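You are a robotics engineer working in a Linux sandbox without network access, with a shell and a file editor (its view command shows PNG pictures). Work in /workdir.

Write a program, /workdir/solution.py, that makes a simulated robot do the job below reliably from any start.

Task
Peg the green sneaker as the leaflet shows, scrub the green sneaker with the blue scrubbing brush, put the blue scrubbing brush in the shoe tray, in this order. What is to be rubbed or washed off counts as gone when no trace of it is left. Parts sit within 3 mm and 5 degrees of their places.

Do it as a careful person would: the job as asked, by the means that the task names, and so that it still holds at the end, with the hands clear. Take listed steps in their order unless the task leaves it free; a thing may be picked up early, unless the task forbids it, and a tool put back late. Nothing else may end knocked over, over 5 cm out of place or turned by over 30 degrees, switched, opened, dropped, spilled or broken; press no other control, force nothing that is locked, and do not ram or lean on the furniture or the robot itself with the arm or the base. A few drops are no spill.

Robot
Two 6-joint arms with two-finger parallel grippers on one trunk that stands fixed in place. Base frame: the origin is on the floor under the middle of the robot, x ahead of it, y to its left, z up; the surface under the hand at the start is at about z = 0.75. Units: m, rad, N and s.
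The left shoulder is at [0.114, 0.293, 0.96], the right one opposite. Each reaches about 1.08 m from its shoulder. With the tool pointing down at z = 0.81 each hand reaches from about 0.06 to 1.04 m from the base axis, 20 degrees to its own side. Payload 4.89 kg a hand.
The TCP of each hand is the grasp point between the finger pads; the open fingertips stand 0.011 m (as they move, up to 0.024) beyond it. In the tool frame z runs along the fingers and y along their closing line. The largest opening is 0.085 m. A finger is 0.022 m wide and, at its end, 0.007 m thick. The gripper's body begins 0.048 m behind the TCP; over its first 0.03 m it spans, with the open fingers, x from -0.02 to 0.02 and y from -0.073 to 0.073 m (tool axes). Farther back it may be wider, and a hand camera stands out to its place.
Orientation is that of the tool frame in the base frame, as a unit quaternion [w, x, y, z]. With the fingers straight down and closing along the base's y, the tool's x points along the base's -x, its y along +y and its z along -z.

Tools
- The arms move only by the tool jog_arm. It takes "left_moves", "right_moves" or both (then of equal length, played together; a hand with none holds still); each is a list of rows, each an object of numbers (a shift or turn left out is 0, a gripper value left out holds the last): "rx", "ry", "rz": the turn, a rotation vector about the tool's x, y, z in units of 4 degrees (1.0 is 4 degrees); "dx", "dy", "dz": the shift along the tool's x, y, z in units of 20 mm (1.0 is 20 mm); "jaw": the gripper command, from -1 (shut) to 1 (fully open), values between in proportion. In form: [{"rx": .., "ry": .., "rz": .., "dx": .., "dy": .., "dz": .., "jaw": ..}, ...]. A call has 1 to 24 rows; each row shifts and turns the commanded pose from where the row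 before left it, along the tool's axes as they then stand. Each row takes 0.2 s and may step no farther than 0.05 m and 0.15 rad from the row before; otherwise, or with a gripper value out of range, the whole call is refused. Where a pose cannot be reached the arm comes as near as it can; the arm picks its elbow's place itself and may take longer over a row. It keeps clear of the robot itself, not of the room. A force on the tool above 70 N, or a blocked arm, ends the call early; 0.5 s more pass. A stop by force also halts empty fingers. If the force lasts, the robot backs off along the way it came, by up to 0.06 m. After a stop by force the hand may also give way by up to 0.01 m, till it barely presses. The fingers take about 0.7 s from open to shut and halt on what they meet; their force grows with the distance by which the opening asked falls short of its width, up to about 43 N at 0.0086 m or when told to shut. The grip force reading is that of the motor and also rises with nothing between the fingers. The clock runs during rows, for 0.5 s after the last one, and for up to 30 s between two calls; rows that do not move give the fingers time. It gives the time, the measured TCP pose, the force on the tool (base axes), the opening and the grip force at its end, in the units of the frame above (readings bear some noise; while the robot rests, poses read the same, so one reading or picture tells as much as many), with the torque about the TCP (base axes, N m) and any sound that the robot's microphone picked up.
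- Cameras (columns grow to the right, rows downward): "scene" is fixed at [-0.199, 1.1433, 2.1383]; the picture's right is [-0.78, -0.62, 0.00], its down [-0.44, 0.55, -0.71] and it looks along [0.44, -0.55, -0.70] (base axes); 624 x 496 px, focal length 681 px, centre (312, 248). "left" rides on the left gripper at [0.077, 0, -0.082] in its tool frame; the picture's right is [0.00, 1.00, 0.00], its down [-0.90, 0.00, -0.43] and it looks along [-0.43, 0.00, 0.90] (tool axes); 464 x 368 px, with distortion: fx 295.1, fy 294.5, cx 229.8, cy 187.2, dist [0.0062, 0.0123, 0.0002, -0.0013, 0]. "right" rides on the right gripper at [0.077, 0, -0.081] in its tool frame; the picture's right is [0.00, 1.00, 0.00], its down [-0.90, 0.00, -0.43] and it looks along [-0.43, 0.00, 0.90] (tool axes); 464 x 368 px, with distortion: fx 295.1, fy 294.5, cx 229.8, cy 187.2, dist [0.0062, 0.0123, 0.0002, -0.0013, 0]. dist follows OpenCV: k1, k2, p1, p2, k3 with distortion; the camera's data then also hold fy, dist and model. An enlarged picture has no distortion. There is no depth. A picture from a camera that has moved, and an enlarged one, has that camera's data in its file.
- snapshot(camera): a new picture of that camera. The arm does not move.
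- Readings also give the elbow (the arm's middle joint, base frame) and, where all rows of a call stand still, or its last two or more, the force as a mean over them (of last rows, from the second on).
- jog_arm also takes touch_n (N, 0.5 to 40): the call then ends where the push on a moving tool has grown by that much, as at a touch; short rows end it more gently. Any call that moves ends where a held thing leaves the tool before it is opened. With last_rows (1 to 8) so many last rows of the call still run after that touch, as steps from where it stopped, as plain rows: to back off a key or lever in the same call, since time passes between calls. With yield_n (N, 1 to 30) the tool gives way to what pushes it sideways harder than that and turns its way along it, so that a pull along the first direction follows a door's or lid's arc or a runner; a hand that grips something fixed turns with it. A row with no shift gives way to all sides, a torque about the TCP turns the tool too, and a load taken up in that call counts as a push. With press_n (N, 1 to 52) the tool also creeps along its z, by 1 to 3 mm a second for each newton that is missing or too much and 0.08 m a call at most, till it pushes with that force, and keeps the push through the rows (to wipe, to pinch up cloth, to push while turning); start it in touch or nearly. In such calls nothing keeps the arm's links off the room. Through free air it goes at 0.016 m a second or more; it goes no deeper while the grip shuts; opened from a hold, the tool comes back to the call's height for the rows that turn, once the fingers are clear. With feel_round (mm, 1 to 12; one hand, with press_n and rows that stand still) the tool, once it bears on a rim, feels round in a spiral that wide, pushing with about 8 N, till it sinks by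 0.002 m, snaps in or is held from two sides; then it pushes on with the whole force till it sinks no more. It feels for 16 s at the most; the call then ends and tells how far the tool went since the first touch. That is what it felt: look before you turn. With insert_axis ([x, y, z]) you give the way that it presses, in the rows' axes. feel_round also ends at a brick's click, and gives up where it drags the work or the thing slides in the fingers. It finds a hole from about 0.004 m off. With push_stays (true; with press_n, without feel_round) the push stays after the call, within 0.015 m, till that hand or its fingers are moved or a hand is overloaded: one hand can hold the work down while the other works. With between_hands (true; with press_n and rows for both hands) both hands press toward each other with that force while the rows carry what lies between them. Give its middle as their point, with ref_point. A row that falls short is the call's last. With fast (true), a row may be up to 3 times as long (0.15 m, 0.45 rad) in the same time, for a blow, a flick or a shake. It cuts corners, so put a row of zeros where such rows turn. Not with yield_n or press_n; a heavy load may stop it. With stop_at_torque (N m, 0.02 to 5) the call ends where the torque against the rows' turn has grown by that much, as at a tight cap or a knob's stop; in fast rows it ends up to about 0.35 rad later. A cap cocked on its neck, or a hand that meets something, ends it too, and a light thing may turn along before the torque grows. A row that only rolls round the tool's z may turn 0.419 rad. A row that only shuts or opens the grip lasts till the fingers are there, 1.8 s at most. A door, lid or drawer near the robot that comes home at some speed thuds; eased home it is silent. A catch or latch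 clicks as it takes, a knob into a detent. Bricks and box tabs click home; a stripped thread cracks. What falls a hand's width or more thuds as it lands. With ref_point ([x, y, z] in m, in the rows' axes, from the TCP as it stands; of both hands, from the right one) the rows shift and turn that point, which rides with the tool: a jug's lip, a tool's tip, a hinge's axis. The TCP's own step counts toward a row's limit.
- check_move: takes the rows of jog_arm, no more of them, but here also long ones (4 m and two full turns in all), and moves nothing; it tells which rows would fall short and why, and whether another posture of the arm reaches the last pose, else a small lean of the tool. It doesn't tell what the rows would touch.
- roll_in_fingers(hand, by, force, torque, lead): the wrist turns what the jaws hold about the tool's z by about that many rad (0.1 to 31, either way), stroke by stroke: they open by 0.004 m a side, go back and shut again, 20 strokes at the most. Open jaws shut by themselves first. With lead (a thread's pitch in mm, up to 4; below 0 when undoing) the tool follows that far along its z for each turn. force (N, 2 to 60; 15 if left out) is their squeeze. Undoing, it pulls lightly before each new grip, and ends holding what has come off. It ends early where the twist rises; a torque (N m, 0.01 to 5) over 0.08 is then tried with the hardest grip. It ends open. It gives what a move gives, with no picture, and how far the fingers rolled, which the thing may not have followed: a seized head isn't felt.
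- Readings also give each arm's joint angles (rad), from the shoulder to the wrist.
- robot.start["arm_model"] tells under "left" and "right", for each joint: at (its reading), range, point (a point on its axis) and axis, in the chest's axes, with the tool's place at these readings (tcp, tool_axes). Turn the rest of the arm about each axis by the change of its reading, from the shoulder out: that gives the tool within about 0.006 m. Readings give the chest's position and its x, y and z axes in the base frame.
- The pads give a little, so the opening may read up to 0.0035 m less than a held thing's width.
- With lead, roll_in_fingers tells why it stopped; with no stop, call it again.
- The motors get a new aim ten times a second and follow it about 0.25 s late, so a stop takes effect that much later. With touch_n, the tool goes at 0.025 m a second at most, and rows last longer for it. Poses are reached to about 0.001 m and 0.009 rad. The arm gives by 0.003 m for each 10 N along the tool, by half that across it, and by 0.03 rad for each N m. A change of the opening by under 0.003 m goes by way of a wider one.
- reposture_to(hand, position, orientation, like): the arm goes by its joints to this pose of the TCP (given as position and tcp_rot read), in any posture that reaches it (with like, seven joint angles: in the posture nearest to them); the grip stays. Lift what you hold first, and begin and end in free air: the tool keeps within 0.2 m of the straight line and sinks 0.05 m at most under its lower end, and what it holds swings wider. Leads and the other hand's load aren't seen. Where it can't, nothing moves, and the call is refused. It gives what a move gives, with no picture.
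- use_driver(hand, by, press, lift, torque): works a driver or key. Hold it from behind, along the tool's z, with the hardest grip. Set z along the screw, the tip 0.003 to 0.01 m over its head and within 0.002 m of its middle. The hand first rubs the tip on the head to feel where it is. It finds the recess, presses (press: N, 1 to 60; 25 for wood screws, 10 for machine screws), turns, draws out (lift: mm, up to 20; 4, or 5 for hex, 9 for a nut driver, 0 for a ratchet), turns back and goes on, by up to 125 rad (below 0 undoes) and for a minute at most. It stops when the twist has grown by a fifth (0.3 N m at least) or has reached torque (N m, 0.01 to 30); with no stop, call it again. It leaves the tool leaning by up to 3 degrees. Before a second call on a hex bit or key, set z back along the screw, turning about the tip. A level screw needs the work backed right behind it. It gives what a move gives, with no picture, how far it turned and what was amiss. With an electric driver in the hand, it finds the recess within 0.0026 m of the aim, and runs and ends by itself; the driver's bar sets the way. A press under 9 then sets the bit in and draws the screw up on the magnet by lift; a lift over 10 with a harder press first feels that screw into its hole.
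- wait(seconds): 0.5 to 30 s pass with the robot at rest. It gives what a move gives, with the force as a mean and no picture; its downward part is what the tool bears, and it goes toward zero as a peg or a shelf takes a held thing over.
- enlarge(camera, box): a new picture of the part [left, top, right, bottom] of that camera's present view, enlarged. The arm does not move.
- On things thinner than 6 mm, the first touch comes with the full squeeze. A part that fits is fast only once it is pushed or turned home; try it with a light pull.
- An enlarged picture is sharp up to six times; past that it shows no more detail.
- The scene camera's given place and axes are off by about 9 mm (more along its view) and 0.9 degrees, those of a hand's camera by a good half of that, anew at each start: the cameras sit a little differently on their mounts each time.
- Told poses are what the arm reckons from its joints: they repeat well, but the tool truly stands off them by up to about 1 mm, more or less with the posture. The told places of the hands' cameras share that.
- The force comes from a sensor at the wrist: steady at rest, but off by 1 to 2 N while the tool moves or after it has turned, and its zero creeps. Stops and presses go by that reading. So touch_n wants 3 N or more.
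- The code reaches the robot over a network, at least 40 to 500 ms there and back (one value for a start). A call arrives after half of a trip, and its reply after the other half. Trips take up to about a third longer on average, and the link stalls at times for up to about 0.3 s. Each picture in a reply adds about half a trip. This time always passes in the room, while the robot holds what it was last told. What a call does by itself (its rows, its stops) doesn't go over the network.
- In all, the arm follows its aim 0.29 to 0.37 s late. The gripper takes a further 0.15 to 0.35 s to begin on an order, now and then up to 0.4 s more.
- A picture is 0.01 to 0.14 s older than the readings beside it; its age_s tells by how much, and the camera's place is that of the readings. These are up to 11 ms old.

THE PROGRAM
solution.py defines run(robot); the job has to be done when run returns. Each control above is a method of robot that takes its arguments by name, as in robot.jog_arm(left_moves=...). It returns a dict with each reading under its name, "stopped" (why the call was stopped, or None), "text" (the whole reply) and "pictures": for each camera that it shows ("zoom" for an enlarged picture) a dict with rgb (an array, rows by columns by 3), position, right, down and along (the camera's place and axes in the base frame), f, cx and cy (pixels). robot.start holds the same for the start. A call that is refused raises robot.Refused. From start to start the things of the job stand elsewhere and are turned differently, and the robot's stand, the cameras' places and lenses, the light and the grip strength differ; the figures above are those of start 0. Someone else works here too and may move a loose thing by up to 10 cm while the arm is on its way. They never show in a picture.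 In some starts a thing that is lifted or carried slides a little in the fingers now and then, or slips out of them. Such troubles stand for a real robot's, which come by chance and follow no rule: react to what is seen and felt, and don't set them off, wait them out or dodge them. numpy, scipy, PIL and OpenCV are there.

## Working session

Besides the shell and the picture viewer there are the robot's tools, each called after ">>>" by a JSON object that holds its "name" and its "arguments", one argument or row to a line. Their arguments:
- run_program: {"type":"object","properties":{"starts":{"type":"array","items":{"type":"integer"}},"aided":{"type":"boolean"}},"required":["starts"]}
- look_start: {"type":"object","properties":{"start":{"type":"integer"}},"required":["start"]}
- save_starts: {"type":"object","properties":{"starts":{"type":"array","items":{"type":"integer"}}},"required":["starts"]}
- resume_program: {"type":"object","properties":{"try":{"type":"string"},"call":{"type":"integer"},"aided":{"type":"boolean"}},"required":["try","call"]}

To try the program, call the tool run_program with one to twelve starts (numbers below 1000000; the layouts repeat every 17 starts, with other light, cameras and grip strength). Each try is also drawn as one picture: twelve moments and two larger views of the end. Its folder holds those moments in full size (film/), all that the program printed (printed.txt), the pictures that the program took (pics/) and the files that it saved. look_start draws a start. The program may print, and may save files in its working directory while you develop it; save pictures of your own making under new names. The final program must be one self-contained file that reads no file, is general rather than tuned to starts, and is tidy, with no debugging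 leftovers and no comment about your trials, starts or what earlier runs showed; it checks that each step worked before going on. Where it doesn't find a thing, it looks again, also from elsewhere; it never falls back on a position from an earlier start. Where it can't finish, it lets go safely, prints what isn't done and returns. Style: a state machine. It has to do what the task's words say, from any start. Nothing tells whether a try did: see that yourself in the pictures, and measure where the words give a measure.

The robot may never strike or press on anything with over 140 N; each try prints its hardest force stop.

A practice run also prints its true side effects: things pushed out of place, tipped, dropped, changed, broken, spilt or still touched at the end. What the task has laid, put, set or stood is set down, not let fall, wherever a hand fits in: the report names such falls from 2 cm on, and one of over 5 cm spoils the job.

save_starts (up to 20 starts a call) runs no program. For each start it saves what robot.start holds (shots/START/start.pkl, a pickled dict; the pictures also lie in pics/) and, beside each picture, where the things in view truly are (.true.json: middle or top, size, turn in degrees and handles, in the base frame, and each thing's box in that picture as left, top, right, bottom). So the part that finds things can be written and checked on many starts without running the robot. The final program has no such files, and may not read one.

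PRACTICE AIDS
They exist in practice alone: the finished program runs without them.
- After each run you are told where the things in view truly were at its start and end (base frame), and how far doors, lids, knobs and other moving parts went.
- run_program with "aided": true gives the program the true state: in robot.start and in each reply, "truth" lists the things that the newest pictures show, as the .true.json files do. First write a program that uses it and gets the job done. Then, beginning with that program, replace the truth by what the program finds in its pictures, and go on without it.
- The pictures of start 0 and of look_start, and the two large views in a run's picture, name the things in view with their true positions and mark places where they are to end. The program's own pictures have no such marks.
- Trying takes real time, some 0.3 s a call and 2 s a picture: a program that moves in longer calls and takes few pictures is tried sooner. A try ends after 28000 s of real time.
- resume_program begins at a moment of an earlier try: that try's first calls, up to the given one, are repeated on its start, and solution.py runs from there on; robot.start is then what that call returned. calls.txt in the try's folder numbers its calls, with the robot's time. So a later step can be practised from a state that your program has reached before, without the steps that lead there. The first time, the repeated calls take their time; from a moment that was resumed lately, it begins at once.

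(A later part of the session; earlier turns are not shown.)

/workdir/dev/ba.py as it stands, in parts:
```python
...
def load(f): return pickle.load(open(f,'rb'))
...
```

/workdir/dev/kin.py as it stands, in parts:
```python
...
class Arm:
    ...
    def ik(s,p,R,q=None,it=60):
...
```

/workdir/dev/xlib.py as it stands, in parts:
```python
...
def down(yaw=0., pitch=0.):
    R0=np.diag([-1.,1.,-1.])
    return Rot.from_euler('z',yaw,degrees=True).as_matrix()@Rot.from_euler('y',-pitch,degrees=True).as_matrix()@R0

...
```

View /tmp/m.png

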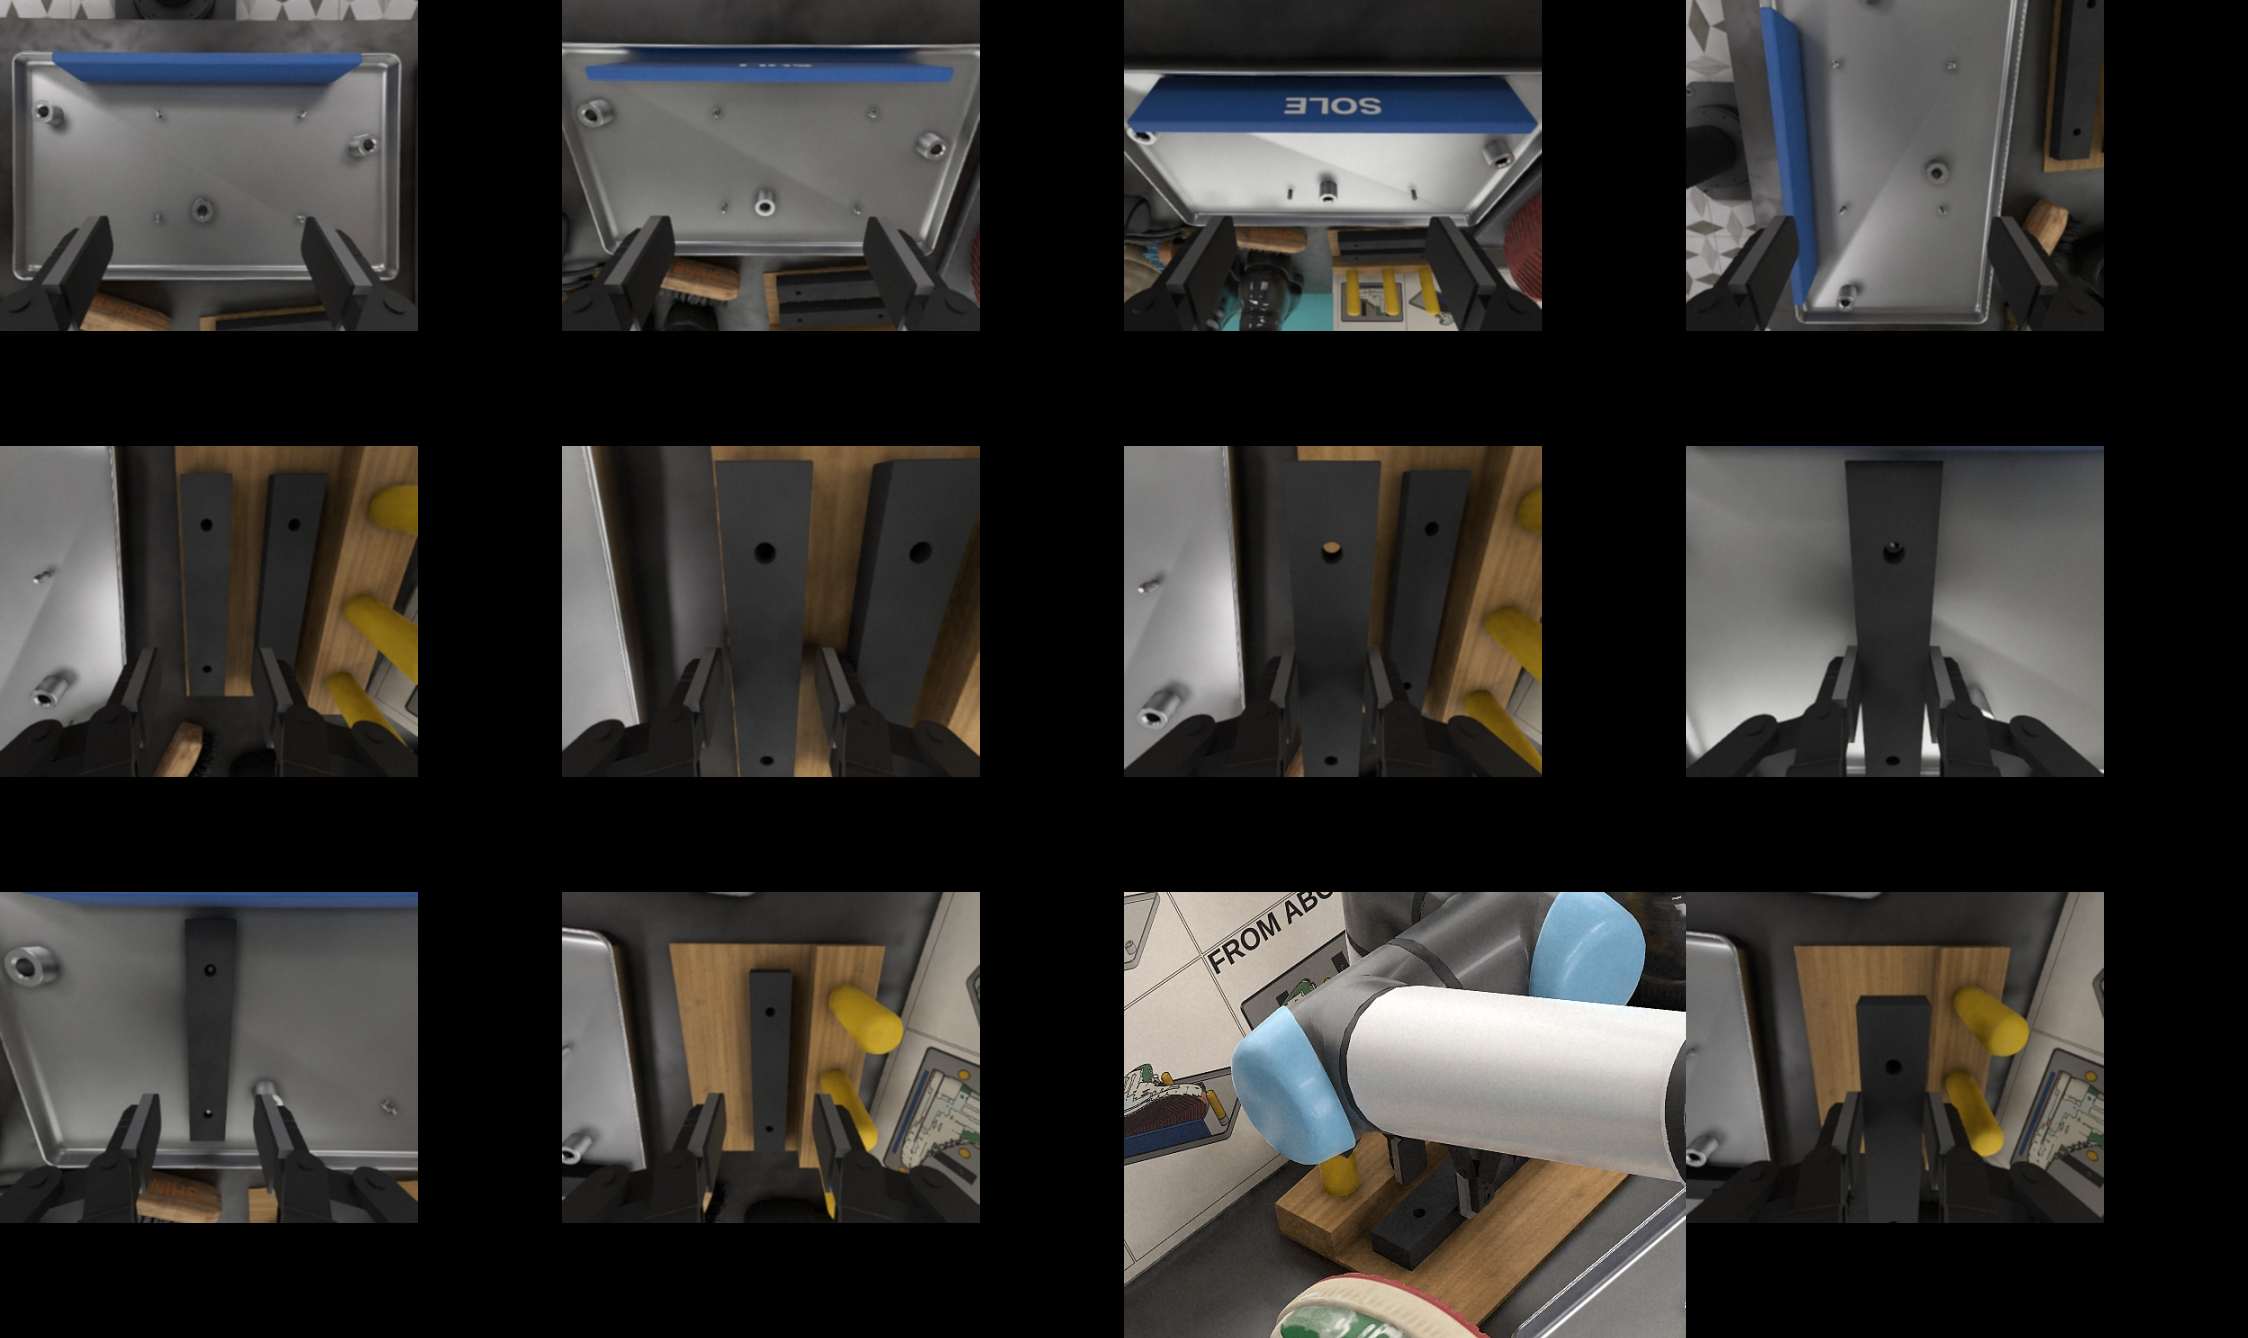

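```bash
cd /workdir; python3 - <<'E'
import pickle,json
for i in range(9,17):
    s=pickle.load(open(f'/workdir/shots/{i}/start.pkl','rb'))
    T={}
    for c in ('scene','left','right'):
        for t in json.load(open(f'/workdir/shots/{i}/pics/000_{c}.true.json'))['things']:
            if 'centre' not in t: print('   ',i,t); continue
            T[(t['name'],tuple(t['centre']))]=t
    f=lambda n:[(t['centre'][0],t['centre'][1],t['centre'][2],t['yaw']) for k,t in T.items() if k[0]==n]
    print(i,s['left_position'],s['right_position'],'C',f('scrubbing cradle'),'B',f('rest bar'),'P',f('holding peg')[1:2],'S',f('green sneaker'),'Br',f('blue scrubbing brush'),'T',f('shoe tray'))
print(s.keys()); print(s['pictures']['left'].keys())
E
cd dev; python3 - <<'E'
from kin import *
st=pickle.load(open('/workdir/shots/0/start.pkl','rb'))
np.set_printoptions(precision=2,suppress=True,linewidth=150)
for h,ps in (('left',[(0.6,0.45,1.0),(0.6,0.0,1.0)]),('right',[(0.55,-0.4,1.0)])):
    L=Arm(st,h); print(L.rng.T)
    for p in ps:
        for yaw in (-90,0,90):
            print(h,p,yaw,L.ik(np.array(p),down(yaw)))
E
cat /workdir/runs/011_start0/calls.txt | tail -5; cat /workdir/runs/011_start0/printed.txt | head -20
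```

```text
9 [0.4439, 0.5078, 1.1584] [0.4731, 0.0344, 1.1503] C [(0.551, 0.167, 0.779, -90.0)] B [(0.727, 0.246, 0.763, -176.0), (0.795, 0.27, 0.763, 1.0)] P [(0.847, 0.271, 0.802, -89.0)] S [(0.593, 0.52, 0.804, -1.0)] Br [(0.539, -0.353, 0.765, -111.0)] T [(0.593, 0.519, 0.756, -91.0)]
10 [0.51, 0.4185, 1.1286] [0.5463, -0.1237, 1.1037] C [(0.665, 0.015, 0.779, -90.0)] B [(0.83, 0.124, 0.763, 0.0), (0.884, 0.124, 0.763, 0.0)] P [(0.936, 0.124, 0.802, -90.0)] S [(0.71, 0.346, 0.804, 0.0)] Br [(0.615, -0.48, 0.765, -100.0)] T [(0.71, 0.345, 0.756, -90.0)]
    11 {'name': 'shoe tray', 'top': [0.651, 0.402, 0.754], 'size': [0.204, 0.334], 'yaw': 90.0}
    11 {'name': 'shoe tray', 'top': [0.651, 0.402, 0.754], 'size': [0.204, 0.334], 'yaw': 90.0}
    11 {'name': 'shoe tray', 'top': [0.651, 0.402, 0.754], 'size': [0.204, 0.334], 'yaw': 90.0}
11 [0.4998, 0.434, 1.0997] [0.5595, -0.0226, 1.0951] C [(0.588, 0.075, 0.779, -90.0)] B [(0.769, 0.173, 0.763, -3.0), (0.823, 0.17, 0.763, -3.0)] P [(0.875, 0.167, 0.802, -93.0)] S [(0.652, 0.401, 0.804, 180.0)] Br [(0.594, -0.424, 0.765, -86.0)] T [(0.651, 0.402, 0.756, 90.0)]
12 [0.4853, 0.4471, 1.1059] [0.4726, 0.0402, 1.13] C [(0.557, 0.119, 0.779, -88.0)] B [(0.731, 0.22, 0.763, 0.0), (0.785, 0.22, 0.763, 0.0)] P [(0.837, 0.22, 0.802, -90.0)] S [(0.604, 0.448, 0.804, 2.0)] Br [(0.537, -0.401, 0.765, -108.0)] T [(0.604, 0.447, 0.756, -88.0)]
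13 [0.5605, 0.4482, 1.1689] [0.5487, -0.1135, 1.0814] C [(0.615, 0.015, 0.779, -90.0)] B [(0.777, 0.12, 0.763, -3.0), (0.831, 0.118, 0.763, -3.0)] P [(0.883, 0.116, 0.802, -93.0)] S [(0.652, 0.368, 0.804, 1.0)] Br [(0.573, -0.48, 0.765, -109.0)] T []
14 [0.6528, 0.4207, 1.1095] [0.4729, -0.0406, 1.1654] C [(0.592, 0.016, 0.779, -90.0)] B [(0.754, 0.12, 0.763, -1.0), (0.808, 0.12, 0.763, -1.0)] P [(0.86, 0.119, 0.802, -91.0)] S [(0.655, 0.354, 0.804, -2.0)] Br [(0.589, -0.503, 0.765, -111.0)] T [(0.655, 0.354, 0.756, -92.0)]
15 [0.4861, 0.4408, 1.108] [0.4731, 0.0351, 1.175] C [(0.665, 0.165, 0.779, -90.0)] B [(0.83, 0.272, 0.763, -3.0), (0.884, 0.27, 0.763, -3.0)] P [(0.936, 0.268, 0.802, -93.0)] S [(0.71, 0.504, 0.804, 0.0)] Br [(0.569, -0.286, 0.765, 91.0)] T [(0.711, 0.503, 0.756, -90.0)]
16 [0.4154, 0.4621, 1.0807] [0.5576, -0.0539, 1.0869] C [(0.614, 0.117, 0.779, -90.0)] B [(0.765, 0.22, 0.763, -1.0), (0.819, 0.219, 0.763, -1.0)] P [(0.871, 0.219, 0.802, -91.0)] S [(0.653, 0.453, 0.804, -2.0)] Br [(0.571, -0.398, 0.765, -109.0)] T [(0.653, 0.452, 0.756, -92.0)]
dict_keys(['stopped', 'text', 't', 'left_position', 'left_tcp_rot', 'left_contact_force', 'left_moment', 'left_finger_gap', 'left_grip_force', 'left_joint angles', 'left_elbow', 'right_position', 'right_tcp_rot', 'right_contact_force', 'right_moment', 'right_finger_gap', 'right_grip_force', 'right_joint angles', 'right_elbow', 'chest position', 'chest axes', 'pictures', 'arm_model'])
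dict_keys(['position', 'right', 'down', 'along', 'f', 'cx', 'cy', 'fy', 'dist', 'model', 'age_s', 'rgb'])
[[-2.97 -1.66  0.    0.03 -1.15 -2.97 -3.05]
 [ 2.97  1.95  0.    2.86  4.76  2.97  3.05]]
left (0.6, 0.45, 1.0) -90 (array([-0.31,  0.14,  0.  ,  1.8 ,  1.93,  1.57, -1.88]), np.float64(3.950285863820715e-06))
left (0.6, 0.45, 1.0) 0 (array([-0.31,  0.14,  0.  ,  1.8 ,  1.93,  1.57, -0.31]), np.float64(4.086866193789236e-05))
left (0.6, 0.45, 1.0) 90 (array([-0.31,  0.14,  0.  ,  1.8 ,  1.93,  1.57,  1.27]), np.float64(1.1101646734278214e-06))
left (0.6, 0.0, 1.0) -90 (array([ 0.46,  0.47,  0.  ,  1.36,  1.82,  1.57, -1.11]), np.float64(5.571266128533207e-05))
left (0.6, 0.0, 1.0) 0 (array([0.46, 0.47, 0.  , 1.36, 1.82, 1.57, 0.46]), np.float64(5.5746504248341634e-05))
left (0.6, 0.0, 1.0) 90 (array([0.46, 0.47, 0.  , 1.36, 1.82, 1.57, 2.03]), np.float64(7.328268107751692e-07))
[[-2.97 -1.66  0.    0.03 -1.15 -2.97 -3.05]
 [ 2.97  1.95  0.    2.86  4.76  2.97  3.05]]
right (0.55, -0.4, 1.0) -90 (array([-0.24,  0.02,  0.  ,  1.93,  1.94,  1.57,  1.33]), np.float64(8.929287144353025e-07))
right (0.55, -0.4, 1.0) 0 (array([-0.24,  0.02,  0.  ,  1.93,  1.94,  1.57, -0.24]), np.float64(4.1009776291477036e-07))
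right (0.55, -0.4, 1.0) 90 (array([-0.24,  0.02,  0.  ,  1.93,  1.94,  1.57, -1.81]), np.float64(3.187469189999638e-06))
179 242.2 s jog_arm
180 243.1 s jog_arm
181 244.7 s jog_arm
182 244.8 s snapshot
183 245.0 s enlarge
[('green sne', [0.613, 0.116, 0.822], -89.0, 89), ('blue scru', [0.53, 0.096, 1.014], 180.0, 165)]
0.8983 [0.6421, 0.2213, 0.8972] [1.3, 1.3, 4.3] [-0.06, -0.08, 0.05] 201.9 eft joints allow a turn about the tool's z of: [3.142, -2.793]
chest position: [-0.0, 0.0001, 0.96]
chest axes: [[1.0, 0.0, 0.0002], [0.0, 1.0, 0.0], [-0.0002, 0.0, 1.0]]
[('green sne', [0.613, 0.116, 0.822], -90.0, 89), ('blue scru', [0.529, 0.094, 1.008], 180.0, 168)]
0.8973 [0.6419, 0.2209, 0.8971] [1.0, 1.1, 4.4] [-0.12, -0.08, 0.03] 211.2 eft joints allow a turn about the tool's z of: [3.142, -2.793]
chest position: [-0.0, 0.0001, 0.96]
chest axes: [[1.0, 0.0, 0.0001], [0.0, 1.0, 0.0], [-0.0001, 0.0, 1.0]]
[('green sne', [0.613, 0.116, 0.822], -90.0, 89), ('blue scru', [0.53, 0.095, 1.009], 180.0, 168)]
0.8974 [0.6421, 0.2211, 0.8973] [1.3, 0.8, 5.4] [-0.09, -0.02, 0.02] 222.2 eft joints allow a turn about the tool's z of: [3.142, -2.793]
chest position: [-0.0, 0.0001, 0.96]
chest axes: [[1.0, 0.0, 0.0002], [0.0, 1.0, 0.0], [-0.0002, 0.0, 1.0]]
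[('green sne', [0.613, 0.116, 0.822], -90.0, 89), ('blue scru', [0.529, 0.095, 1.008], 180.0, 168)]
0.8986 [0.5803, 0.2162, 0.8964] [2.6, 1.0, 7.5] [-0.26, -0.2, 0.05] 231.4 eft joints allow a turn about the tool's z of: [3.142, -2.793]
chest position: [0.0001, 0.0001, 0.96]
chest axes: [[1.0, 0.0, 0.0001], [0.0, 1.0, 0.0], [-0.0001, 0.0, 1.0]]
[('green sne', [0.613, 0.116, 0.822], -90.0, 89), ('blue scru', [0.532, 0.095, 1.016], 180.0, 163)]
0.8967 [0.58, 0.2154, 0.8961] [3.4, 1.5, 7.7] [-0.19, -0.15, 0.06] 242.2 eft joints allow a turn about the tool's z of: [3.142, -2.793]
chest position: [0.0001, 0.0001, 0.96]
chest axes: [[1.0, 0.0, 0.0001], [0.0, 1.0, 0.0], [-0.0001, 0.0, 1.0]]
```

```bash
mkdir -p /workdir/dev/p && cd /workdir/dev && cat > p/survey.py <<'E'
import numpy as np, cv2, pickle, time
from scipy.spatial.transform import Rotation as Rot
def rot(axis, deg): return Rot.from_euler(axis, deg, degrees=True).as_matrix()
def down(yaw=0., lean=0.): return rot('z', yaw) @ rot('y', -lean) @ np.diag([-1., 1., -1.])
EYE_AT, EYE_AXIS = np.array([0.077, 0, -0.082]), np.array([-0.43, 0, 0.9028])
def viewpoint(target, dist, yaw=0., tilt=0., roll=0.):
    R = rot('z', yaw) @ rot('x', roll) @ down(0, tilt - 25.5)
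    return np.asarray(target) - R @ (dist * EYE_AXIS + EYE_AT), R
def qmat(q): return Rot.from_quat([q[1],q[2],q[3],q[0]]).as_matrix()
def rows(p0,R0,p,R,n):
    rv=Rot.from_matrix(R0.T@R).as_rotvec(); out=[]
    for i in range(n):
        d=(R0@Rot.from_rotvec(rv*i/n).as_matrix()).T@(p-p0)/n/0.02; r=np.degrees(rv/n)/4
        out.append(dict(zip(('dx','dy','dz','rx','ry','rz'),map(float,np.r_[d,r]))))
    return out
def run(robot):
    t0=time.time(); print('wall',t0)
    S={'r':robot.start}; T={}; store={}
    def note(r):
        t=r.get('truth',[]); t=t.get('things',t) if isinstance(t,dict) else t
        for x in t:
            if 'centre' in x: T[(x['name'],tuple(x['centre']))]=x
        return t
    note(robot.start)
    def get(n): return sorted([t for k,t in T.items() if k[0]==n],key=lambda t:t['centre'][0])
    def go(**goals):
        cur={h:(np.array(S['r'][h+'_position']),qmat(S['r'][h+'_tcp_rot'])) for h in goals}
        n=max(int(max(np.linalg.norm(g[0]-cur[h][0])/0.048,Rot.from_matrix(cur[h][1].T@g[1]).magnitude()/0.145))+1 for h,g in goals.items())
        R={h+'_moves':rows(*cur[h],np.array(g[0]),g[1],n) for h,g in goals.items()}
        for i in range(0,n,24):
            S['r']=robot.jog_arm(**{k:v[i:i+24] for k,v in R.items()})
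            if S['r']['stopped']: print('STOP',S['r']['stopped'])
        for h,g in goals.items():
            e=np.linalg.norm(np.array(S['r'][h+'_position'])-g[0])
            if e>0.004: print('short',h,g[0].round(3),round(e,3))
    def snap(h,name,box=None):
        r=robot.snapshot(camera=h) if box is None else robot.enlarge(camera=h,box=box)
        p=dict(r['pictures'][h if box is None else 'zoom']); p['truth']=note(r); p['reading']={k:v for k,v in r.items() if k not in('pictures','truth','text')}
        p['rgb']=cv2.imencode('.png',p['rgb'])[1]; store[name]=p
    go(right=viewpoint((0.58,-0.42,0.76),0.45,0,10),left=viewpoint((0.70,0.40,0.76),0.50,0,10)); snap('left','o0'); snap('right','b0')
    b=np.array(get('blue scrubbing brush')[0]['centre']); s=np.array(get('green sneaker')[0]['centre']); s[2]=0.84
    L=[(0.30,0,0,0),(0.26,0,35,0),(0.28,-70,25,0),(0.36,-90,-10,0),(0.24,-30,10,-20),(0.30,40,15,20),(0.33,110,25,0),(0.25,60,0,0)]
    Rr=[(0.33,0,0,0),(0.33,0,35,0),(0.33,-70,25,0),(0.40,-20,5,0),(0.33,60,25,0),None,None,None]
    for i,(l,r) in enumerate(zip(L,Rr)):
        g=dict(left=viewpoint(s,*l))
        if r: g['right']=viewpoint(b,*r)
        go(**g); snap('left','s%d'%i)
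        if i==0: snap('left','sz',[107,60,357,308])
        if r: snap('right','b%d'%(i+1))
    go(left=viewpoint((0.70,0.08,0.76),0.50,0,10)); snap('left','o1')
    c=np.array(get('scrubbing cradle')[0]['centre']); bars=get('rest bar'); pegs=get('holding peg')
    for i,l in enumerate([(0.33,0,0),(0.30,0,25),(0.30,-60,15)]):
        go(left=viewpoint(c,*l)); snap('left','c%d'%i)
    m=(np.array(bars[0]['centre'])+bars[-1]['centre'])/2
    go(left=viewpoint(m,0.30,-90,10,10)); snap('left','r0')
    go(left=(m+[0,0,0.14],down(-90))); snap('left','r1')
    go(left=(m+[-0.03,0,0.22],down(-45)));
    p=np.mean([t['centre'] for t in pegs],0)
    go(left=viewpoint(p,0.30,0,30)); snap('left','r2')
    store['truth']=list(T.values()); store['arm_model']=robot.start['arm_model']
    pickle.dump(store,open('survey.pkl','wb')); print('t',S['r']['t'],'wall',time.time())
E
cp p/survey.py ../solution.py
```

```text
(no output)
```

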